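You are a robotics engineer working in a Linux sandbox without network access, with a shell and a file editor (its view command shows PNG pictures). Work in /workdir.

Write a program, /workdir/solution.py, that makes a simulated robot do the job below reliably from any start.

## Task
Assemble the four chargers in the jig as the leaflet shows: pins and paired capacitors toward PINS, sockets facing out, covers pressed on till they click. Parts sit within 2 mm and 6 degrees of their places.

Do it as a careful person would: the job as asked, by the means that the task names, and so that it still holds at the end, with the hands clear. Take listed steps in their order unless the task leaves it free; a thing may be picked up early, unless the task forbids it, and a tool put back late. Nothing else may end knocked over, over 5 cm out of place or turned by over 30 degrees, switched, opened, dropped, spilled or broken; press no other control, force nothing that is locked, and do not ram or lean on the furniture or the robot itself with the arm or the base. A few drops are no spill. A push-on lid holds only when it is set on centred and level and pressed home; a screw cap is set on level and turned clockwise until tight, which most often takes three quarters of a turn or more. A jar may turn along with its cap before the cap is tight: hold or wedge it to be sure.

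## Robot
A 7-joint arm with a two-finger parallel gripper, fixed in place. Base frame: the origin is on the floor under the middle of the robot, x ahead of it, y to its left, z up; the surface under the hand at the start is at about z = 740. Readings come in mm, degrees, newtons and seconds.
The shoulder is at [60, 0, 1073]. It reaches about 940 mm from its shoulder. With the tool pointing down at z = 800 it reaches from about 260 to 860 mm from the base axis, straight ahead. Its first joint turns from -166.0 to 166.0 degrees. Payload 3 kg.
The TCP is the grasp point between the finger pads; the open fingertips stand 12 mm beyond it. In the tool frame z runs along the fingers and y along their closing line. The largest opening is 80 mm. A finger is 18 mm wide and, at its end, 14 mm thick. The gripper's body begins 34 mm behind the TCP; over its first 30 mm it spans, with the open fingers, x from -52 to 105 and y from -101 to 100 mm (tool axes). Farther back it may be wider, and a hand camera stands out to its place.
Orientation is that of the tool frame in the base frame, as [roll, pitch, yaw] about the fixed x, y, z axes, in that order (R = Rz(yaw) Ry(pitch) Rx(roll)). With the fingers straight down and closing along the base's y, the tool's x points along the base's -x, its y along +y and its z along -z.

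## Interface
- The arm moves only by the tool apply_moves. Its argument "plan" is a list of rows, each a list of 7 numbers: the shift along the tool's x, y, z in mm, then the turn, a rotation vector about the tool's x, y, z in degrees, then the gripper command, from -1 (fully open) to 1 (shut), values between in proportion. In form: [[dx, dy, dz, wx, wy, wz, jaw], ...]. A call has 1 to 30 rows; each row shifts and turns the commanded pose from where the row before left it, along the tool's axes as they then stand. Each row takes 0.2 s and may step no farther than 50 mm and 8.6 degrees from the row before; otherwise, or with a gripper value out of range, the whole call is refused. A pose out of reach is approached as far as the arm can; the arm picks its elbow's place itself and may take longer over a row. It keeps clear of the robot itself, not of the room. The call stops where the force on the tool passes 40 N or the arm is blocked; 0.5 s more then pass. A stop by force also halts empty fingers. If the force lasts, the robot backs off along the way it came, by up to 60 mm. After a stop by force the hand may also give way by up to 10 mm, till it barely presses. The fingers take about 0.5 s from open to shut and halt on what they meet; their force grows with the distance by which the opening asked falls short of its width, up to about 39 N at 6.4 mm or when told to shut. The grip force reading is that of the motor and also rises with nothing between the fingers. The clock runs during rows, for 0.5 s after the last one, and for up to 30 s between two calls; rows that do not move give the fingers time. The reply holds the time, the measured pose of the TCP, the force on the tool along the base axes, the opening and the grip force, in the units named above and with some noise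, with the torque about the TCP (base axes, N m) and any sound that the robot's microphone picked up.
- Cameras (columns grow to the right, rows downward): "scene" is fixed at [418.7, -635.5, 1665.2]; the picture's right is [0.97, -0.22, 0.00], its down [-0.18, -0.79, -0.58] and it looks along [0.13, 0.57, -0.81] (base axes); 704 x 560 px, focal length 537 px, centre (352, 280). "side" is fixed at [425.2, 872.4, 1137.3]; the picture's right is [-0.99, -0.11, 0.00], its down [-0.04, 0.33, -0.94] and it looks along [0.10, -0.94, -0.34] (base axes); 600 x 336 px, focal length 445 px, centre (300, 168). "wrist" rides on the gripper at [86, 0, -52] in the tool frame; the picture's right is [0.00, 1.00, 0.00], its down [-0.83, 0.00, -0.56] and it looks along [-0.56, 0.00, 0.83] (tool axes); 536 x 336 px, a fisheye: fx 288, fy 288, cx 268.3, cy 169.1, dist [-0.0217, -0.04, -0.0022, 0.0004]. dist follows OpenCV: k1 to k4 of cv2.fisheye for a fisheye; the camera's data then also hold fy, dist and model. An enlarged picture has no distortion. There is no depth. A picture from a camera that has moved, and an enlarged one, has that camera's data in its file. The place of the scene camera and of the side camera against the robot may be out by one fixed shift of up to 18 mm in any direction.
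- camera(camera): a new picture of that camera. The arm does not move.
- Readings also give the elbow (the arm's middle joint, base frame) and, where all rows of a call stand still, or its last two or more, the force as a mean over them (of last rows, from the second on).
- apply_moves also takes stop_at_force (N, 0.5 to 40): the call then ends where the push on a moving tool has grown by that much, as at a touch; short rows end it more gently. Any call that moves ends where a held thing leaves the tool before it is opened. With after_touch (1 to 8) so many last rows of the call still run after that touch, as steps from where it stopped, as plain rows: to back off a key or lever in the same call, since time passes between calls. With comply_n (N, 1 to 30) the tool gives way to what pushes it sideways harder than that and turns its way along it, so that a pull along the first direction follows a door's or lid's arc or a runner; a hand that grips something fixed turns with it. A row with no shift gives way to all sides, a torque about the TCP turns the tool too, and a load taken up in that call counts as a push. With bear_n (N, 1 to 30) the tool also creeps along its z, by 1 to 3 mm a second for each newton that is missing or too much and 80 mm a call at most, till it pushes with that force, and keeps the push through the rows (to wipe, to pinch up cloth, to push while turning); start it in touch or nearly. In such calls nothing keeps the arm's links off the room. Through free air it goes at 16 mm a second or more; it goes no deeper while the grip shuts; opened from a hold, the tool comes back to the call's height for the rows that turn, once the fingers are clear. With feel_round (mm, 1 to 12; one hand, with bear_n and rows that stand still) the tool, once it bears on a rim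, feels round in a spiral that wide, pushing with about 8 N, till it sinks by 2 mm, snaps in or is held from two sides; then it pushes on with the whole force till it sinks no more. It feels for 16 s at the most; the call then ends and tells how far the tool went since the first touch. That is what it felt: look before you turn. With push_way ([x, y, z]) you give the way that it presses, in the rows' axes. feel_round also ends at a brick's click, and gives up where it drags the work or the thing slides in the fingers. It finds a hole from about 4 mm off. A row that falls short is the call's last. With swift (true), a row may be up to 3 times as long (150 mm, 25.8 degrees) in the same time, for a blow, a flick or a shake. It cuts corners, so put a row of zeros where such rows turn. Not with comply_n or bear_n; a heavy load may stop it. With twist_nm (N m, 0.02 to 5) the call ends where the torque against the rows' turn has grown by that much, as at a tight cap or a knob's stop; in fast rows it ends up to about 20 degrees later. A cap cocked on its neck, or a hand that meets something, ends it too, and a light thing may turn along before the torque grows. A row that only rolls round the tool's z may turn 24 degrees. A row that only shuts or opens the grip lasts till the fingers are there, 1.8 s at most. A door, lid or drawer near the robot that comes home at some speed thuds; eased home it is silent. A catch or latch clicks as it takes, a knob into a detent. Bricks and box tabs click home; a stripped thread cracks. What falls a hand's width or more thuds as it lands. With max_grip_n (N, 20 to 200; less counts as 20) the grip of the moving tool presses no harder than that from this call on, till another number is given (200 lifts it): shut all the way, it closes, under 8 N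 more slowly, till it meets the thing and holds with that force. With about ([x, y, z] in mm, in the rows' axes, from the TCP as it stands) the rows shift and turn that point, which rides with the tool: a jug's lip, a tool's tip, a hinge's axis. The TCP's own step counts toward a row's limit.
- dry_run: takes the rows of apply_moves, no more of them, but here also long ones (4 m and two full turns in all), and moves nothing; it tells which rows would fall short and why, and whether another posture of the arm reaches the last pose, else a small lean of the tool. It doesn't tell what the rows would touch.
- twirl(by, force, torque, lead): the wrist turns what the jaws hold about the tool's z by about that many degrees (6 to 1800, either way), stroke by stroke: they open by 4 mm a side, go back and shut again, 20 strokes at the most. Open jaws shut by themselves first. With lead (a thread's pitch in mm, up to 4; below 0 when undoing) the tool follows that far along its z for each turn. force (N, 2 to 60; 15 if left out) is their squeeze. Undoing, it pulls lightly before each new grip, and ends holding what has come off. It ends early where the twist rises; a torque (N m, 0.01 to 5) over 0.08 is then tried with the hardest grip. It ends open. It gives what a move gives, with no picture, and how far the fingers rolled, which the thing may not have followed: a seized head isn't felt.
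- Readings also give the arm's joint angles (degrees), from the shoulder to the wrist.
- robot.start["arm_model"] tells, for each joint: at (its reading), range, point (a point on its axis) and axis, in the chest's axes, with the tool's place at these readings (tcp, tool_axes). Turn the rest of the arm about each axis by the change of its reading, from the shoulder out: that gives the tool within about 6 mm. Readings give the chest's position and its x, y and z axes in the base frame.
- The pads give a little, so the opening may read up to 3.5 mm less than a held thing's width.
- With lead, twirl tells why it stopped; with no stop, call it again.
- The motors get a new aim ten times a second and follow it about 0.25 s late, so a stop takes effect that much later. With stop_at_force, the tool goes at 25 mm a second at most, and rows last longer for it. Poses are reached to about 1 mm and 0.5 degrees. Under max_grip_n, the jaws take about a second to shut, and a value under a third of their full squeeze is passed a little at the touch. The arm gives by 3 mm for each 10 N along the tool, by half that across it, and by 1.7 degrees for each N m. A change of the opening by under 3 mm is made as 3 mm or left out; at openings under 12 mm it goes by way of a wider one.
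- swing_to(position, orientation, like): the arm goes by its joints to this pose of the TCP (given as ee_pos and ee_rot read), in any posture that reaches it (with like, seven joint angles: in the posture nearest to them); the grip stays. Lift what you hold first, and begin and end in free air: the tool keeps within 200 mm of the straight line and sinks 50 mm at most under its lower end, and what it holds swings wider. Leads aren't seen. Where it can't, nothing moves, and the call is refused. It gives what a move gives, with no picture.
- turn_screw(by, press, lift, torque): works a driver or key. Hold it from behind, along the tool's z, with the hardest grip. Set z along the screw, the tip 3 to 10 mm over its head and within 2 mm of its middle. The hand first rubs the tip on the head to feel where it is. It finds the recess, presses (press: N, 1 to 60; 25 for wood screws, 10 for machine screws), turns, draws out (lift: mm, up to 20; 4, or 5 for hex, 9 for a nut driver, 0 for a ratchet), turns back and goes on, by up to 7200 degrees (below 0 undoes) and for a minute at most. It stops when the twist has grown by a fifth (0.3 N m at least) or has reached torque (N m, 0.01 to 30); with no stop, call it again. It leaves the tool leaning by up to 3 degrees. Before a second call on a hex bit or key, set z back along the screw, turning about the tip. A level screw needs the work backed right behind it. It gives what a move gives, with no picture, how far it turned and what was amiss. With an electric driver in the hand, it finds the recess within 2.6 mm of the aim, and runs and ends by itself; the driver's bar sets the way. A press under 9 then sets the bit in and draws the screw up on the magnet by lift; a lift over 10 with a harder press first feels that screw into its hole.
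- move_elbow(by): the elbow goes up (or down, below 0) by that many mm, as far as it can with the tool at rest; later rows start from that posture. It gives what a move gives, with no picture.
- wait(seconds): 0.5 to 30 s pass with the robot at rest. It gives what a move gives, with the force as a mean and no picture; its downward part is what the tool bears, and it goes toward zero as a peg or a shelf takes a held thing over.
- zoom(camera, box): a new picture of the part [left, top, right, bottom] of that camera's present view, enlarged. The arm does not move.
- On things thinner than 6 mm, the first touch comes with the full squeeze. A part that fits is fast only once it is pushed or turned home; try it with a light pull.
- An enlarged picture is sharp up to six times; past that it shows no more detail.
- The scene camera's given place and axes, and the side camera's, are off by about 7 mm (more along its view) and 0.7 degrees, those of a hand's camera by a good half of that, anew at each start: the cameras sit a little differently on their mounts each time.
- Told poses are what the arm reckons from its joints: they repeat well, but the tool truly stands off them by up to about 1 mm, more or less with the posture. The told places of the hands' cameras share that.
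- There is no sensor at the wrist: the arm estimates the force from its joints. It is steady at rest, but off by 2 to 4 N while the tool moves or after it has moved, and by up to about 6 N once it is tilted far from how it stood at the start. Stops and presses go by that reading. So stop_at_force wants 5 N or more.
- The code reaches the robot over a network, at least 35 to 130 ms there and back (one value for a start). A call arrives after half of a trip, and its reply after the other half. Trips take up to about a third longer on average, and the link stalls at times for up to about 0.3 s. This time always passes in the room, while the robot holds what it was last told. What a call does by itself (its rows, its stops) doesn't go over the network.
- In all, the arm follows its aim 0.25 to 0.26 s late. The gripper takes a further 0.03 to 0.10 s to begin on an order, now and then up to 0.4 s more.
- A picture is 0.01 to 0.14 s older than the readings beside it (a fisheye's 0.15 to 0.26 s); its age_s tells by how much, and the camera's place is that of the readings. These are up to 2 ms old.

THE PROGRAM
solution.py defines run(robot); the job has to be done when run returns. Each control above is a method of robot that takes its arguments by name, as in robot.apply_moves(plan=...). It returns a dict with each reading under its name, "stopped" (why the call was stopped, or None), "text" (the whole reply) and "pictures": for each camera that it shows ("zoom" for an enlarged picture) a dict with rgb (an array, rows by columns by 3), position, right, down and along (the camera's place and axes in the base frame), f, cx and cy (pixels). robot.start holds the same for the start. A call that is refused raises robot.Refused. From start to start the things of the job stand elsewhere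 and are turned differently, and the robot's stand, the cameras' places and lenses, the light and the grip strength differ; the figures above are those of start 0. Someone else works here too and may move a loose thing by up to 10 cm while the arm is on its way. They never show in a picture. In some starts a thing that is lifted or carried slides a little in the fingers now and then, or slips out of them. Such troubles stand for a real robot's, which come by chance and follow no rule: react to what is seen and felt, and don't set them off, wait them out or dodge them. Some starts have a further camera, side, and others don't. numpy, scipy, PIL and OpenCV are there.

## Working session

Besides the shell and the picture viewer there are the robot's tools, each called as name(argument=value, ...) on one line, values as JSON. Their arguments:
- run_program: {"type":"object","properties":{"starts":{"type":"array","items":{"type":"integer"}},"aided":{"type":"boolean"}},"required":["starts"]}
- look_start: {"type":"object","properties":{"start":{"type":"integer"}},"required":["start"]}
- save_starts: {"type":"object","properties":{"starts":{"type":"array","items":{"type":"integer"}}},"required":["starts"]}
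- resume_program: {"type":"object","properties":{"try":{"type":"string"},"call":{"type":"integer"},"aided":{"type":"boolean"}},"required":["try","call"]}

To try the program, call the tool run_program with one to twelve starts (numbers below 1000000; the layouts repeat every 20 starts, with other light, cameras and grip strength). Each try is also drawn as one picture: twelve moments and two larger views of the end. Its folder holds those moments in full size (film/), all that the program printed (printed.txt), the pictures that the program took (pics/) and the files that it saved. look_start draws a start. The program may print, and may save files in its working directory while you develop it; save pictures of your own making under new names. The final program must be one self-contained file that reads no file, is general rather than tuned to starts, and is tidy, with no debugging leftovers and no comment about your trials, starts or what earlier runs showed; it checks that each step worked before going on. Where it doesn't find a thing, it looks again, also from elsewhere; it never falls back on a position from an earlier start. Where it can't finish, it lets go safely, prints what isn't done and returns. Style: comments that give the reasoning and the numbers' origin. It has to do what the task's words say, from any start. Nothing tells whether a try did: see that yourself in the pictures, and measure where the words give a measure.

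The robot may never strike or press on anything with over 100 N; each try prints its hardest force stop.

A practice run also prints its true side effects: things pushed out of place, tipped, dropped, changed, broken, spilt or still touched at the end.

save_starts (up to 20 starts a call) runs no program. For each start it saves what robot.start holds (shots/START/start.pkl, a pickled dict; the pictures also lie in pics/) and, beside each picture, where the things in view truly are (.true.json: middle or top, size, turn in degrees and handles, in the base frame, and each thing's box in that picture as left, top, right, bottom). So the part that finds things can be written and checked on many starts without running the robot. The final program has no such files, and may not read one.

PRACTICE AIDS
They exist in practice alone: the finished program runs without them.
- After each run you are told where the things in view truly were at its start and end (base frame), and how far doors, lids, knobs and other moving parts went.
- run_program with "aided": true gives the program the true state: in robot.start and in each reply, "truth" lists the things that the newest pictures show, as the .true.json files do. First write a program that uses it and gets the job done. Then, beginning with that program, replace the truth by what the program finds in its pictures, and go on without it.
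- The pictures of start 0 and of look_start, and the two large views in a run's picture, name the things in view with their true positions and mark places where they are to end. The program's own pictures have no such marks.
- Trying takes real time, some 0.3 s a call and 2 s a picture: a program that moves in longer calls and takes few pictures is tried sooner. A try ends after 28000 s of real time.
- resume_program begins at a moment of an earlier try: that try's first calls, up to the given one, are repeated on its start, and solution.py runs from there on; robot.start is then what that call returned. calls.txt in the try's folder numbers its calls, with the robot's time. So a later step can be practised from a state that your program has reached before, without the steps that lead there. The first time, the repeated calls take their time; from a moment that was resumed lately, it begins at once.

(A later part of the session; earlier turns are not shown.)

View /workdir/pics/a.png

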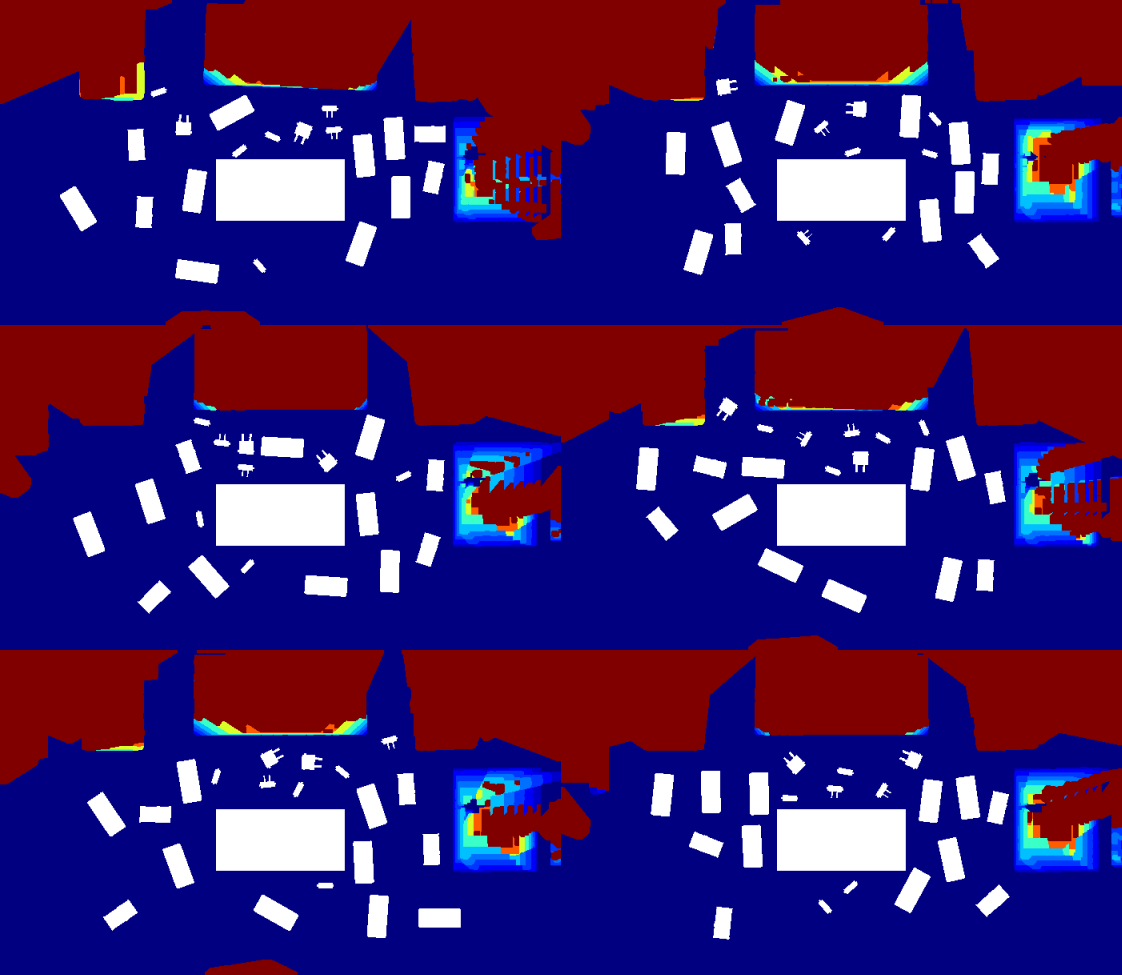

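```bash
cd /workdir/dev; ls -la; cat build.sh; cat p1_geom.py p2_models.py
```

```text
total 156
drwxr-xr-x 3 agent agent  4096 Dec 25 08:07 .
drwxr-xr-x 7 agent agent  4096 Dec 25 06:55 ..
drwxr-xr-x 2 agent agent  4096 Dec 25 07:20 __pycache__
-rwxr-xr-x 1 agent agent   114 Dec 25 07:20 build.sh
-rw-r--r-- 1 agent agent  3139 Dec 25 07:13 dims.py
-rw-r--r-- 1 agent agent  1440 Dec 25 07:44 env.py
-rw-r--r-- 1 agent agent  3725 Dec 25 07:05 lib.py
-rw-r--r-- 1 agent agent   184 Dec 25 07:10 m0.npy
-rw-r--r-- 1 agent agent  1558 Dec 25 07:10 meas.py
-rw-r--r-- 1 agent agent   693 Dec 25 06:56 mont.py
-rw-r--r-- 1 agent agent   256 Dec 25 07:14 mount0.npy
-rw-r--r-- 1 agent agent  6287 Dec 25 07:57 p1_geom.py
-rw-r--r-- 1 agent agent  8903 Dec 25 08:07 p2_models.py
-rw-r--r-- 1 agent agent  8812 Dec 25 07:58 p3_fit.py
-rw-r--r-- 1 agent agent  6735 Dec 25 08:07 p4_arm.py
-rw-r--r-- 1 agent agent  1291 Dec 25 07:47 p5_calib.py
-rw-r--r-- 1 agent agent 10760 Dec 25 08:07 p6_survey.py
-rw-r--r-- 1 agent agent  4434 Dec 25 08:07 p7_plan.py
-rw-r--r-- 1 agent agent  1218 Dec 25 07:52 t1.py
-rw-r--r-- 1 agent agent   825 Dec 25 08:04 t2.py
-rw-r--r-- 1 agent agent  1241 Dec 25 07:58 t3.py
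-rw-r--r-- 1 agent agent  1497 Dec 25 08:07 t4.py
-rw-r--r-- 1 agent agent   993 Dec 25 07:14 t_jig.py
-rw-r--r-- 1 agent agent  2687 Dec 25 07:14 t_parts.py
-rw-r--r-- 1 agent agent  3068 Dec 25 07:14 t_parts2.py
-rw-r--r-- 1 agent agent  1486 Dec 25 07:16 t_stats.py
-rw-r--r-- 1 agent agent  5107 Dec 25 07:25 x1.py
-rw-r--r-- 1 agent agent  1687 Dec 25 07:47 x2.py
-rw-r--r-- 1 agent agent   796 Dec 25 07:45 x3.py
#!/bin/bash
# usage: build.sh parts... ; concatenates into solution.py
cd /workdir/dev; cat "$@" > ../solution.py
"""Assembles four chargers in their jig."""
import collections
import itertools
import math

import cv2
import numpy as np
from scipy import fft, ndimage
from scipy.spatial import ConvexHull
from scipy.spatial.transform import Rotation


# ---------------------------------------------------------------------------
# Poses: 4 x 4 matrices, in mm and degrees
# ---------------------------------------------------------------------------

def turn(vector):
    return Rotation.from_rotvec(vector, degrees=True).as_matrix()


def turn_of(matrix):
    return Rotation.from_matrix(matrix[:3, :3]).as_rotvec(degrees=True)


def pose(place=(0, 0, 0), axes=None):
    out = np.eye(4)
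    out[:3, 3] = place
    if axes is not None:
        out[:3, :3] = axes
    return out


def flat(x, y, z, yaw=0.0):
    """The pose of something that lies level."""
    return pose((x, y, z), turn((0, 0, yaw)))


def nudge(change):
    """A pose from three shifts and a rotation vector."""
    return pose(change[:3], turn(change[3:6]))


def inv(frame):
    return pose(-frame[:3, :3].T @ frame[:3, 3], frame[:3, :3].T)


def carry(frame, points):
    return np.asarray(points, float) @ frame[:3, :3].T + frame[:3, 3]


def yaw_of(frame):
    return math.degrees(math.atan2(frame[1, 0], frame[0, 0]))


def wrap(angle, period=360.0):
    return (angle + period / 2) % period - period / 2


def unit(vectors):
    return vectors / (np.linalg.norm(vectors, axis=-1, keepdims=True) + 1e-12)


def norm(vector):
    return float(np.linalg.norm(vector))


# ---------------------------------------------------------------------------
# Shapes: every thing is a union of convex solids
# ---------------------------------------------------------------------------

# Rough RGB of each material. They only tell which way the colour steps across an edge.
BLUE, METAL, ORANGE = (55, 95, 135), (175, 185, 195), (150, 85, 30)
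WHITE, BLACK, CARD = (165, 172, 175), (40, 43, 48), (160, 160, 120)
OLIVE, YELLOW, TEAL = (60, 72, 42), (200, 220, 130), (25, 95, 90)
ANY = (np.nan,) * 3


def rect(x0, x1, y0, y1, z):
    return [(x0, y0, z), (x1, y0, z), (x1, y1, z), (x0, y1, z)]


def level(outline, z):
    return [(x, y, z) for x, y in outline]


def loft(tone, *rings):
    """A convex solid through rings with the same number of corners."""
    return tone, np.array(rings, float)


def box(tone, x0, x1, y0, y1, z0, z1):
    return loft(tone, rect(x0, x1, y0, y1, z0), rect(x0, x1, y0, y1, z1))


def circle(a, b, radius):
    return [(a + radius * math.cos(t), b + radius * math.sin(t)) for t in np.arange(12) * math.pi / 6]


def post(tone, x, y, radius, z0, z1):
    return loft(tone, level(circle(x, y, radius), z0), level(circle(x, y, radius), z1))


def rod(tone, outline, x0, x1):
    """An outline in (y, z), drawn out along x."""
    return loft(tone, *[[(x, y, z) for y, z in outline] for x in (x0, x1)])


def mirrored(solids, *axes):
    """The solids together with their mirror images in each of the axes."""
    for axis in axes:
        solids = solids + [(tone, rings * np.where(np.arange(3) == axis, -1, 1)) for tone, rings in solids]
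    return solids


def moved(solids, frame):
    return [(tone, carry(frame, rings)) for tone, rings in solids]


class Shape:
    """Convex solids, with their faces for casting rays and their edges for matching pictures."""

    def __init__(self, solids):
        self.solids = solids
        self.tones = np.array([tone for tone, _ in solids], float)
        self.corners = [rings.reshape(-1, 3) for _, rings in solids]
        faces = [np.unique(ConvexHull(c).equations.round(4), axis=0) for c in self.corners]
        most = max(map(len, faces))
        self.faces = np.array([f[np.arange(most) % len(f)] for f in faces], np.float32)
        self.edges = np.concatenate([self.edges_of(rings) for _, rings in solids])
        every = np.concatenate(self.corners)
        self.low, self.high = every.min(0), every.max(0)
        self.middle = (self.low + self.high) / 2
        self.radius = norm(self.high - self.low) / 2

    @staticmethod
    def edges_of(rings):
        around = np.stack([rings, np.roll(rings, -1, axis=1)], axis=2).reshape(-1, 2, 3)
        along = np.stack([rings[:-1], rings[1:]], axis=2).reshape(-1, 2, 3)
        return np.concatenate([around, along])

    def samples(self, spacing):
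        """Points along the edges, with the edges' directions and the length each point stands for."""
        span = self.edges[:, 1] - self.edges[:, 0]
        length = np.linalg.norm(span, axis=1)
        count = np.where(length > 0.45 * spacing, np.maximum(1, np.round(length / spacing)), 0).astype(int)
        edge = np.repeat(np.arange(len(count)), count)
        share = (np.arange(len(edge)) - np.repeat(np.cumsum(count) - count, count) + 0.5) / count[edge]
        return self.edges[edge, 0] + span[edge] * share[:, None], unit(span[edge]), length[edge] / count[edge]


def cast(bodies, origin, rays):
    """First hit of each unit ray on a list of (shape, pose): distance, face normal and tone."""
    depth = np.full(len(rays), np.inf)
    normal = np.zeros((len(rays), 3))
    tone = np.full((len(rays), 3), np.nan)
    for shape, frame in bodies:
        start = carry(inv(frame), origin)
        local = (rays @ frame[:3, :3]).astype(np.float32)
        for faces, corners, colour in zip(shape.faces, shape.corners, shape.tones):
            # Only the rays that pass the solid's bounding ball are cut with its faces.
            middle = corners.mean(0)
            reach = np.linalg.norm(corners - middle, axis=1).max()
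            near = np.flatnonzero(norm(middle - start) ** 2 - (local @ (middle - start)) ** 2 < reach ** 2 + 1)
            if not len(near):
                continue
            slope = local[near] @ faces[:, :3].T
            cut = -(faces[:, :3] @ start + faces[:, 3]) / np.where(abs(slope) < 1e-9, 1e-9, slope)
            enter = np.where(slope <= -1e-9, cut, -np.inf)
            first = enter.max(1)
            hit = (first < np.where(slope > -1e-9, cut, np.inf).min(1)) & (first > 0) & (first < depth[near])
            depth[near[hit]] = first[hit]
            normal[near[hit]] = faces[enter[hit].argmax(1), :3] @ frame[:3, :3].T
            tone[near[hit]] = colour
    return depth, normal, tone


# ---------------------------------------------------------------------------
# The parts, the jig and the hand. All sizes were measured in close pictures of the parts.
# A part's frame stands under it, with x toward PINS once it is in its place.
# ---------------------------------------------------------------------------

PLATE = 10.0                                # the jig plate's thickness
NESTS = (108.0, 36.0, -36.0, -108.0)        # y of nests 1 to 4, on a 72 mm pitch
FLOOR, RIM = 2.6, 14.0                      # heights of a shell's floor and of its walls
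SLOT = 45.6                                 # the slots for a block's tabs, from a shell's middle
LIP = 4.0                                   # how far a cover's lips reach into the shell
FINGERTIP = 12.0                            # beyond the TCP


def wall_outline(inner):
    """A side wall of a shell or cover from above; the outer corners have a 3 mm radius."""
    return [(-51.9, inner), (51.9, inner), (51.1, 22.1), (49, 22.95), (-49, 22.95), (-51.1, 22.1)]


def shell_solids(tone):
    wall = loft(tone, level(wall_outline(20.4), 0.6), level(wall_outline(20.4), RIM))
    ribs = [box(tone, 38.7, 43.87, 17.35, 20.5, 1, RIM), box(tone, 47.33, 52, 17.35, 20.5, 1, RIM)]
    return mirrored([wall] + mirrored(ribs, 0), 1) + [box(tone, -52, 52, -20.4, 20.4, 0.2, FLOOR)]


def cover_solids(tone):
    def top(inset, z):
        quarter = np.array([(52 - inset, 20), (51.1 - 0.7 * inset, 22.1 - 0.7 * inset), (49, 22.95 - inset)])
        half = np.vstack([quarter, quarter[::-1] * (-1, 1)])
        return level(np.vstack([half, -half]), z)

    side = [loft(tone, level(wall_outline(20.4), LIP), level(wall_outline(20.4), 12)),
            box(tone, -38, 38, 18.6, 20.2, 0, 12)] + mirrored([box(tone, 47.3, 52, 17.3, 20.5, LIP, 12)], 0)
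    return mirrored(side, 1) + [loft(tone, top(0, 11.4), top(0, 13.3), top(0.7, 14))]


def block_solids(tone):
    """What pin and socket blocks share: a body with a tab at each end, bevelled below."""
    body = loft(tone, rect(-6.1, 6.1, -16.2, 16.2, 0), rect(-6.4, 6.4, -17, 17, 1), rect(-6.4, 6.4, -17, 17, 18),
                rect(-6.2, 6.2, -16.4, 16.4, 18.7))
    tabs = loft(tone, rect(-0.8, 0.8, -19.2, 19.2, 0), rect(-1.53, 1.53, -20.08, 20.08, 1),
                rect(-1.53, 1.53, -20.08, 20.08, 11.35))
    return [body, tabs]


def flat_pin_solids():
    """The pins' sides mirror whatever lies round them, so only their bright top edges are modelled."""
    return block_solids(WHITE) + mirrored([box(METAL, 6, 22.2, 5.6, 7.1, 12.6, 13)], 1)


def round_pin_solids():
    plug = rod(BLACK, [(-17.7, 7), (-12.5, 0.1), (12.5, 0.1), (17.7, 7), (12.5, 14), (-12.5, 14)], 6.3, 24.4)
    pin = [rod(BLACK, circle(9.5, 7, 1.9), 24, 34), rod(ANY, circle(9.5, 7, 2), 34, 42.5)]
    return block_solids(BLACK) + [plug] + mirrored(pin, 1)


TRANSFORMER = flat(-7.85, -3.2, 0, -2.4)    # on the board


def board_solids():
    taper = [(-11, -18.95), (-3, -18.95), (19, -18.4), (38, -18.4), (38, 18.4), (19, 18.4), (-3, 18.95), (-11, 18.95)]
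    card = [loft(CARD, level(taper, 1.6), level(taper, 2.9)), box(CARD, -38, -11, -18.95, 18.95, 1.6, 2.9)]
    ears = [box(CARD, x0, x1, -20, 20, 1.6, 2.9) for x0, x1 in ((-38, -35), (-11, -5), (37.3, 38))]
    transformer = [box(BLACK, -10, 9, -8, 8, 2.9, 5.6), box(OLIVE, -7.6, 7.6, -8.9, 8.9, 5.6, 14.4),
                   box(BLACK, -7.3, 7.3, -8.1, 8.1, 14, 16.3), box(YELLOW, -5.3, 5.3, -5.3, 5.3, 16, 17.4)]
    cans = [post(BLACK, 27.05, -1.76, 4.75, 2.9, 18.2), post(BLACK, 21.0, -12.76, 4.75, 2.9, 18.2),
            post(TEAL, -31.3, 9.77, 4.75, 2.9, 15.8)]
    return card + ears + moved(transformer, TRANSFORMER) + cans


def jig_solids():
    """The jig, from the plate's top under the middle of the row of nests."""
    bar = rod(ORANGE, [(23.5, 0), (29, 0), (29, 6.8), (25, 6.8), (23.5, 4.8)], 32.05, 57.9)
    end = loft(ORANGE, rect(52.5, 57.9, 18.5, 26, 0), rect(52.5, 57.9, 18.5, 26, 4.8), rect(54, 57.9, 18.5, 26, 6.8))
    nest = mirrored([bar, end], 0, 1) + [box(ORANGE, 53.1, 68.85, -14.85, 14.85, 0, 2.1)]
    return [s for y in NESTS for s in moved(nest, flat(0, y, 0))] + [box(METAL, -69.5, 81.5, -159.3, 159.3, -PLATE, 0)]


def fingers(width):
    """The two fingers at this opening, in the tool frame; above its tip a finger slants outward."""
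    y = width / 2
    tip = box(ANY, -10, 10, y + 0.7, y + 15, -10, FINGERTIP + 0.8)
    shank = loft(ANY, rect(-13, 13, y + 13, y + 30, -36), rect(-10, 10, y + 6, y + 16, -6))
    return Shape(mirrored([tip, shank], 1))


def hand_points(opening):
    """Points on the fingers and on the rest of the hand with its camera, in the tool frame."""
    def patch(x0, x1, y0, y1, z, pitch):
        xs, ys = [np.linspace(a, b, 2 + int((b - a) / pitch)) for a, b in ((x0, x1), (y0, y1))]
        return [(x, s * y, z) for x in xs for y in ys for s in (1, -1)]

    y = opening / 2
    tips = [p for z in (FINGERTIP, 5, -3) for p in patch(-9, 9, y, y + 14, z, 6)] + patch(-11, 11, y + 9, y + 23, -18, 12)
    body = (patch(-27, 27, 9, 101, -34, 18) + patch(-34, 34, 9, 101, -60, 30) + patch(-54, -30, 9, 30, -48, 25)
            + patch(72, 112, 0, 16, -40, 20) + patch(40, 112, 0, 16, -75, 25) + patch(-55, 55, 25, 55, -110, 55))
    return np.array(tips), np.array(body)


def hand_pose(place, heading, tilt=0.0, roll=0.0):
    """The tool pointing down, its camera looking toward heading; tilt > 0 steepens the camera's view."""
    return pose(place, turn((0, 0, heading)) @ np.diag([-1.0, 1, -1]) @ turn((0, tilt, 0)) @ turn((roll, 0, 0)))


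# A place to grip, in the part's frame: its middle, the closing line's angle from y, its width, the
# heights of the fingertips and of its top, and how much less it is liked than the best one.
Handle = collections.namedtuple("Handle", "x y angle width tips top cost")


class Kind:
    """A kind of part. seat: its pose in the shell; entry: how far over that it first meets it.

    It is put in by its first handle; the others serve to bring it to where that one can be taken.
    """

    def __init__(self, name, role, solids, seat, entry, handles):
        self.name, self.role, self.shape = name, role, Shape(solids)
        self.seat, self.entry, self.handles = seat, entry, handles
        self.either_way = role in ("shell", "cover")
        # Against the table's blue, white parts are 1.05 times as bright or more, black ones under 0.8.
        self.brightness = {WHITE: (0.85, 9), BLACK: (0, 1.05), CARD: (0, 9)}[solids[0][0]]


def side_handles(tips):
    return [Handle(x, 0, 0, 46, tips, RIM, abs(x) / 10) for x in (0, -20, 20, -39, 39)]


# Boards and blocks end up between the shell's walls, so they are held by what stays above the rim:
# 14 - 2.6 = 11.4 mm over their feet, and 0.5 mm to spare.
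DEPTH = RIM - FLOOR
ENDS = [Handle(0, 0, 0, 34, DEPTH + 0.5, 18.7, 0), Handle(0, 0, 0, 40, 3, 11.3, 1)]
BOARD_HANDLES = ([Handle(-7.85, -3.2, 0, 17.8, DEPTH + 0.5, 17.4, 0), Handle(-7.85, -3.2, 0, 17.8, 6.5, 17.4, 0),
                  Handle(-7.85, -3.2, 90, 17, 7, 17.4, 1), Handle(24, -7.3, 61, 9.5, 7, 18.2, 5),
                  Handle(24, -7.3, -29, 22, 7, 18.2, 7)]
                 + [Handle(-31.3, 9.8, angle, 9.5, 6, 15.8, 6) for angle in (0, 45, 90, 135)])
TONES = {"white": WHITE, "black": BLACK}
SHELLS = {c: Kind(c + " shell", "shell", shell_solids(t), np.eye(4), 6.8, side_handles(3)) for c, t in TONES.items()}
BOARD = Kind("board", "board", board_solids(), flat(0, 0, FLOOR), DEPTH - 1.6, BOARD_HANDLES)
BOARDS = {"white": BOARD, "black": BOARD}
PINS = {"white": Kind("flat pin block", "pins", flat_pin_solids(), flat(SLOT, 0, FLOOR), DEPTH,
                      ENDS + [Handle(7.9, 0, 90, 28.6, 4, 13, 4)]),
        "black": Kind("round pin block", "pins", round_pin_solids(), flat(SLOT, 0, FLOOR), DEPTH,
                      ENDS + [Handle(18, y, 90, 49, 1.5, 10, 5) for y in (-6, 6)])}
SOCKETS = {c: Kind(c + " socket block", "socket", block_solids(t), flat(-SLOT, 0, FLOOR), DEPTH,
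                   ENDS + [Handle(0, 0, 90, 12.8, 4, 18.7, 1)]) for c, t in TONES.items()}
# A cover's lips pass the tops of the blocks, 21.3 mm up, 11.3 mm before it is home.
COVERS = {c: Kind(c + " cover", "cover", cover_solids(t), flat(0, 0, RIM - LIP), 11.3, side_handles(LIP + 1.5))
          for c, t in TONES.items()}
JIG = Shape(jig_solids())

# The leaflet: white chargers with flat pins in nests 1 and 2, black ones with round pins in 3 and 4;
# steps 2 to 6 put in all shells, then all boards, pin blocks, socket blocks and covers.
COLOURS = ("white", "white", "black", "black")
STEPS = (SHELLS, BOARDS, PINS, SOCKETS, COVERS)


class Part:
    def __init__(self, kind, frame):
        self.kind, self.frame = kind, frame

    @property
    def body(self):
        return self.kind.shape, self.frame

    @property
    def middle(self):
        return carry(self.frame, self.kind.shape.middle)
```

```bash
cd /workdir/dev; cat p3_fit.py p4_arm.py p5_calib.py
```

```text
# ---------------------------------------------------------------------------
# Pictures, and fitting a shape's edges to them
# ---------------------------------------------------------------------------

class View:
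    """An enlarged (so undistorted) picture with the pose of its camera."""

    def __init__(self, picture, mount, hand):
        self.rgb = np.ascontiguousarray(picture["rgb"])
        self.hand = hand                                                  # the fingers, which hide things
        self.f = picture["f"]
        self.centre = np.array([picture["cx"], picture["cy"]]) - 0.5      # as an array index
        u, _, v = np.linalg.svd(np.column_stack([picture[k] for k in ("right", "down", "along")]))
        self.told = pose(picture["position"], u @ v)
        self.frame = self.told @ mount
        self.soft = cv2.GaussianBlur(self.rgb.astype(np.float32), (0, 0), 0.8)

    @property
    def place(self):
        return self.frame[:3, 3]

    def project(self, points):
        local = carry(inv(self.frame), points)
        return self.centre + self.f * local[..., :2] / np.maximum(local[..., 2:], 1e-3)

    def rays(self, pixels):
        xy = (np.asarray(pixels, float) - self.centre) / self.f
        return unit(np.concatenate([xy, np.ones_like(xy[..., :1])], axis=-1) @ self.frame[:3, :3].T)

    def on_level(self, pixels, z):
        rays = self.rays(pixels)
        return self.place + rays * (z - self.place[2]) / np.minimum(rays[..., 2:], -1e-3)

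    def holds(self, pixels, margin=2):
        size = np.array(self.rgb.shape[1::-1])
        return ((pixels > margin) & (pixels < size - 1 - margin)).all(axis=-1)

    def pick(self, image, pixels):
        """The image's values at a two-dimensional array of pixels."""
        return cv2.remap(image, pixels.astype(np.float32), None, cv2.INTER_LINEAR, borderMode=cv2.BORDER_REPLICATE)

    def grain(self, point):
        """Millimetres to a pixel at this point."""
        return carry(inv(self.frame), point)[2] / self.f


def visible_edges(view, shape, frame, others, ground, spacing):
    """The shape's edge points that this view should show, as indices into shape.samples(spacing).

    Rays just left and right of a point tell whether it is hidden, and whether depth, slope or
    material changes there at all. Also gives the direction across each edge and the colour step.
    """
    points, along, _ = shape.samples(spacing)
    points, along = carry(frame, points), along @ frame[:3, :3].T
    index = np.flatnonzero(view.holds(view.project(points), 4))
    sight = points[index] - view.place
    distance = np.linalg.norm(sight, axis=1)
    across = np.cross(along[index], sight / distance[:, None])
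    oblique = np.linalg.norm(across, axis=1) > 0.3
    across = unit(across)
    bodies = [(shape, frame), view.hand, *others]
    (d0, n0, t0), (d1, n1, t1) = [cast(bodies, view.place, unit(sight + s * across)) for s in (-0.08, 0.08)]
    t0[np.isinf(d0)], t1[np.isinf(d1)] = ground, ground
    d0, d1 = np.minimum(d0, 1e4), np.minimum(d1, 1e4)
    step = np.nan_to_num(t1 - t0)
    coloured = np.linalg.norm(step, axis=1) > 45
    real = coloured | (abs(d0 - d1) > 1.5) | ((n0 * n1).sum(1) < 0.8)
    keep = oblique & real & (abs(np.minimum(d0, d1) - distance) < 0.6)
    return index[keep], across[keep], (unit(step) * coloured[:, None])[keep]


class Edges:
    """For each visible edge point of a shape, the strongest colour steps found across it."""

    def __init__(self, view, shape, frame, others, ground, reach):
        self.view = view
        self.grain = grain = view.grain(carry(frame, shape.middle))
        self.spacing = max(1.5, 7 * grain)
        self.index, self.across, step = visible_edges(view, shape, frame, others, ground, self.spacing)
        points, along, length = [a[self.index] for a in shape.samples(self.spacing)]
        self.points = carry(frame, points)
        self.offset, self.strength = np.zeros((2, len(points), 4))
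        if not len(points):
            return
        pace = 0.7 * grain
        offsets = np.arange(-int(reach / pace) - 3, int(reach / pace) + 4) * pace
        line = self.points[:, None] + offsets[:, None] * self.across[:, None]
        sideways = (along @ frame[:3, :3].T * length[:, None])[:, None]
        profile = np.mean([view.pick(view.soft, view.project(line + s * sideways))
                           for s in (-0.36, -0.18, 0, 0.18, 0.36)], axis=0)
        slope = np.gradient(profile, axis=1) / 0.7
        signed = np.maximum(0, np.einsum("nkc,nc->nk", slope, step))
        rise = np.where(step.any(1)[:, None], signed, np.linalg.norm(slope, axis=2))
        before, here, after = rise[:, :-2], rise[:, 1:-1], rise[:, 2:]
        # Steps between dark faces are small, so each is weighed against the brightness around it.
        peaks = np.where((here > before) & (here >= after), here, 0) * 8 / np.sqrt(profile[:, 1:-1].mean(2) + 4)
        exact = offsets[1:-1] + pace * (after - before) / (2 * np.maximum(2 * here - before - after, 1e-6))
        best = np.argsort(-peaks, axis=1)[:, :4]
        height = np.take_along_axis(peaks, best, 1)
        self.offset = np.where(height > 0, np.take_along_axis(exact, best, 1), 0)
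        # Steps under about 4 levels a pixel may be grain or soft shadow; faint neighbours of a strong
        # step count for less.
        self.strength = height ** 2 / (height ** 2 + 16) * np.sqrt(height / (height[:, :1] + 1e-6))

    def slopes(self, frame):
        """How far each point moves across its edge for each of the six changes of nudge() to frame."""
        arm = np.cross(self.points - frame[:3, 3], self.across) * math.pi / 180
        return np.hstack([self.across @ frame[:3, :3], arm @ frame[:3, :3]])


SCATTER = np.random.default_rng(0).normal(size=(1500, 6))


def agreement(miss, strength, width):
    return strength * np.exp(-0.5 * (miss / width) ** 2)


def settle(slopes, offset, strength, change, prior, spread, widths):
    """Least squares on the nearest steps, with an ever narrower tolerance and a pull to the prior."""
    rows = np.arange(len(slopes))
    for width in widths:
        score = agreement(offset - (slopes @ change)[:, None], strength, width)
        nearest = score.argmax(1)
        # Neighbouring points share their errors, so each counts as if it were 0.5 mm off.
        weight = score[rows, nearest] / 0.5 ** 2
        normal = slopes.T @ (slopes * weight[:, None]) + np.diag(1 / spread ** 2)
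        change = np.linalg.solve(normal, slopes.T @ (weight * offset[rows, nearest]) + prior / spread ** 2)
    return change


# support: the share of the expected edges that the pictures show. evidence: the length of those found
# less that of those missed, which lets a shape with more edges win over a plainer one that also fits.
Match = collections.namedtuple("Match", "frame support evidence")


def fit(views, shape, frame, spread, others=(), ground=ANY):
    """The pose near frame at which the shape's edges lie best on the pictures' edges.

    spread: how far off frame may be, along and about its own axes.
    """
    spread = np.array(spread, float)
    first = frame
    lever = np.r_[1, 1, 1, np.full(3, math.radians(1) * shape.radius * 0.7)]
    for stage in range(3):
        reach = min(7.0, 1.0 + 1.6 * norm(spread * lever)) if stage == 0 else 1.3
        found = [Edges(view, shape, frame, others, ground, reach) for view in views]
        slopes = np.concatenate([e.slopes(frame) for e in found])
        if len(slopes) < 12:
            return Match(frame, 0.0, 0.0)
        offset = np.concatenate([e.offset for e in found])
        strength = np.concatenate([e.strength for e in found])
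        fine = max(0.15, 0.8 * min(e.grain for e in found))
        back = inv(frame) @ first
        prior = np.r_[back[:3, 3], turn_of(back)]
        starts, width = np.zeros((1, 6)), 2.5 * fine
        if stage == 0:
            # Many starts keep the fit off the wrong one of two parallel edges.
            width = max(width, 0.3 * (spread * lever).max())
            some = slice(None, None, 1 + len(slopes) // 250)
            miss = offset[some][None] - (SCATTER * spread @ slopes[some].T)[..., None]
            ranks = np.argsort(-agreement(miss, strength[some], width).max(2).sum(1))
            starts = np.vstack([starts, SCATTER[ranks[:10]] * spread])
        ends = [settle(slopes, offset, strength, s, prior, spread, np.geomspace(width, fine, 8)) for s in starts]
        scores = [agreement(offset - (slopes @ e)[:, None], strength, 2 * fine).max(1).mean() for e in ends]
        change, support = ends[int(np.argmax(scores))], max(scores)
        frame = frame @ nudge(change)
    length = sum(len(e.points) * e.spacing for e in found) / len(views)
    return Match(frame, float(support), float((support - 0.43) * length))


# ---------------------------------------------------------------------------
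# The arm
# ---------------------------------------------------------------------------

class Trouble(Exception):
    """A step went wrong."""


def told_pose(reply):
    return pose(reply["ee_pos"], Rotation.from_euler("xyz", reply["ee_rot"], degrees=True).as_matrix())


def raised(frame, by):
    return flat(0, 0, by) @ frame


class Arm:
    """Moves the tool through poses in the base frame, and takes pictures with its camera."""

    def __init__(self, robot):
        self.robot = robot
        self.reply = robot.start
        self.tool = told_pose(self.reply)       # as measured
        self.aim = self.tool                    # as commanded
        self.opening = 80.0
        self.lens = robot.start["pictures"]["wrist"]
        axes = np.column_stack([self.lens[k] for k in ("right", "down", "along")])
        self.eye = inv(self.tool) @ pose(self.lens["position"], axes)
        self.mount = np.eye(4)                  # the camera's true pose against its told one
        self.shoulder = np.add(robot.start["chest position"], robot.start["arm_model"]["point"][1])
        self.sounds = ""

    @property
    def width(self):
        return self.reply["width"]

    def bearing(self, place):
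        return math.degrees(math.atan2(place[1] - self.shoulder[1], place[0] - self.shoulder[0]))

    def split(self, frame):
        """A tool pose as bearing, distance and height from the shoulder, then lean and heading from there.

        The last joint lets the heading run from 119 degrees right of the arm's bearing to 209 left
        of it. Counting it within that range makes every turn go the way that the joint allows.
        """
        bearing = self.bearing(frame[:3, 3])
        local = flat(0, 0, 0, -bearing) @ pose(-self.shoulder) @ frame
        axis = np.cross((0, 0, -1), local[:3, 2])
        lean = unit(axis) * math.degrees(math.atan2(norm(axis), -local[2, 2]))
        heading = 45 + wrap(yaw_of(turn(-lean) @ local[:3, :3]) + 180 - 45)
        return np.array([bearing, local[0, 3], local[2, 3], lean[0], lean[1], heading])

    def join(self, numbers):
        bearing, distance, height, sideways, inward, heading = numbers
        return (flat(*self.shoulder, bearing) @ pose((distance, 0, height), turn((sideways, inward, 0)))
                @ hand_pose((0, 0, 0), heading))

    def path(self, start, end, step):
        """Poses from start to end, in an arc round the robot and at most 7.5 degrees apart."""
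        a, b = self.split(start), self.split(end)
        change = b - a
        length = norm((math.radians(change[0]) * max(a[1], b[1]), change[1], change[2]))
        count = max(1, math.ceil(max(length / step, (norm(change[3:5]) + abs(change[5] + change[0])) / 7.5)))
        return [self.join(a + change * k / count) for k in range(1, count + 1)]

    def strain(self, frame):
        """A price for how near a tool pose is to what the arm cannot do; from 100 on it cannot.

        From the arm's model: the wrist is 207 mm behind the TCP and 88 mm off the tool's axis, upper
        arm and forearm are 327 and 393 mm, and the forearm's axis dips 12 degrees under its chord.
        """
        axis = frame[:3, 2]
        flange = frame[:3, 3] - 207 * axis - self.shoulder
        wrist = flange - 88 * unit(flange - (flange @ axis) * axis)
        stretch = norm(wrist)
        corner = math.acos(np.clip((393 ** 2 + stretch ** 2 - 327 ** 2) / (2 * 393 * stretch), -1, 1))
        dip = -math.asin(wrist[2] / stretch) + corner + math.radians(12)
        forearm = np.r_[unit(wrist[:2]) * math.cos(dip), -math.sin(dip)]
        # With the tool in line with the forearm the wrist loses an axis.
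        bend = math.degrees(math.acos(np.clip(forearm @ axis, -1, 1)))
        heading = self.split(frame)[5]
        return (np.interp(stretch, (250, 290, 695, 708, 714, 718), (100, 0, 0, 4, 14, 100))
                + np.interp(bend, (0, 8, 16, 25), (40, 14, 3, 0))
                + np.interp(heading, (-119, -112, -95, 185, 202, 209), (100, 8, 0, 0, 8, 100)))

    def note(self, reply):
        self.reply, self.tool = reply, told_pose(reply)
        self.sounds += str(reply.get("heard", ""))

    def move(self, *targets, step=40.0, opening=None, rest=0, **options):
        """Goes through the targets and stays for rest rows. Tells whether it got there unstopped."""
        if opening is not None:
            self.opening = opening
        poses = [self.aim]
        for target in targets:
            poses += self.path(poses[-1], target, step)
        poses += [poses[-1]] * rest
        steps = [inv(a) @ b for a, b in zip(poses, poses[1:])]
        rows = [[float(v) for v in (*s[:3, 3], *turn_of(s), 1 - self.opening / 40)] for s in steps]
        for first in range(0, len(rows), 30):
            self.note(self.robot.apply_moves(plan=rows[first:first + 30], **options))
            self.aim = poses[min(first + 30, len(rows))]
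            if self.reply["stopped"] or "out of reach" in self.reply["text"]:
                self.aim = self.tool
                return False
        return True

    def set_opening(self, opening):
        self.move(opening=opening, rest=3)

    def viewing(self, point, heading, tilt, distance):
        """The tool's pose at which the camera looks straight at the point from this distance."""
        camera = hand_pose((0, 0, 0), heading, tilt) @ self.eye
        return hand_pose(point - camera[:3, 3] - distance * camera[:3, 2], heading, tilt)

    def fisheye(self, points):
        """Where points fall in the hand camera's plain picture."""
        local = carry(inv(self.tool @ self.eye @ self.mount), points)
        angle = np.arctan2(np.linalg.norm(local[:, :2], axis=1), local[:, 2])
        bent = angle * (1 + sum(k * angle ** (2 * n + 2) for n, k in enumerate(self.lens["dist"])))
        return (self.lens["cx"], self.lens["cy"]) + unit(local[:, :2]) * bent[:, None] * self.lens["f"]

    def look(self, points):
        """An enlarged picture of the part of the hand camera's view that holds these points."""
        pixels = self.fisheye(np.asarray(points, float))
        size = np.array(self.lens["rgb"].shape[1::-1])
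        low = np.clip(pixels.min(0), 0, size - 60)
        return self.zoom(*low, *np.clip(pixels.max(0), low + 60, size))

    def zoom(self, *corners):
        reply = self.robot.zoom(camera="wrist", box=[int(v) for v in corners])
        return View(reply["pictures"]["zoom"], self.mount, (fingers(self.width), self.tool))


def box_round(shape, frame, margin):
    low, high = shape.low - (margin, margin, 0), shape.high + (margin, margin, 0)
    return carry(frame, list(itertools.product(*zip(low, high))))


def calibrate(views, jig):
    """Finds the jig's pose and the camera's seat on its mount from views of the jig from all round."""
    mount = inv(views[0].told) @ views[0].frame
    for reach in (6.0, 4.0, 2.0, 1.2, 1.2):
        found = [Edges(view, JIG, jig, (), BLUE, reach) for view in views]
        # Unknowns: the jig, the mount, and a small shift per view for the arm's own error.
        slopes = [np.hstack([e.slopes(jig), -e.slopes(e.view.frame)]
                            + [e.slopes(jig)[:, [0, 1, 5]] * (e is other) for other in found]) for e in found]
        spread = np.r_[5, 5, 5, 1e-4, 1e-4, 2, 4, 4, 4, 0.5, 0.5, 0.5, np.tile((0.1, 0.1, 0.04), len(views))]
        prior = np.zeros(len(spread))
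        prior[6:12] = -np.r_[mount[:3, 3], turn_of(mount)]
        change = settle(np.concatenate(slopes), np.concatenate([e.offset for e in found]),
                        np.concatenate([e.strength for e in found]), np.zeros(len(spread)), prior, spread,
                        np.geomspace(reach / 2, reach / 5, 6))
        jig, mount = jig @ nudge(change[:6]), mount @ nudge(change[6:12])
        for view in views:
            view.frame = view.told @ mount
    return jig, mount, float(np.mean([agreement(e.offset, e.strength, 0.7).max(1).mean() for e in found]))
```

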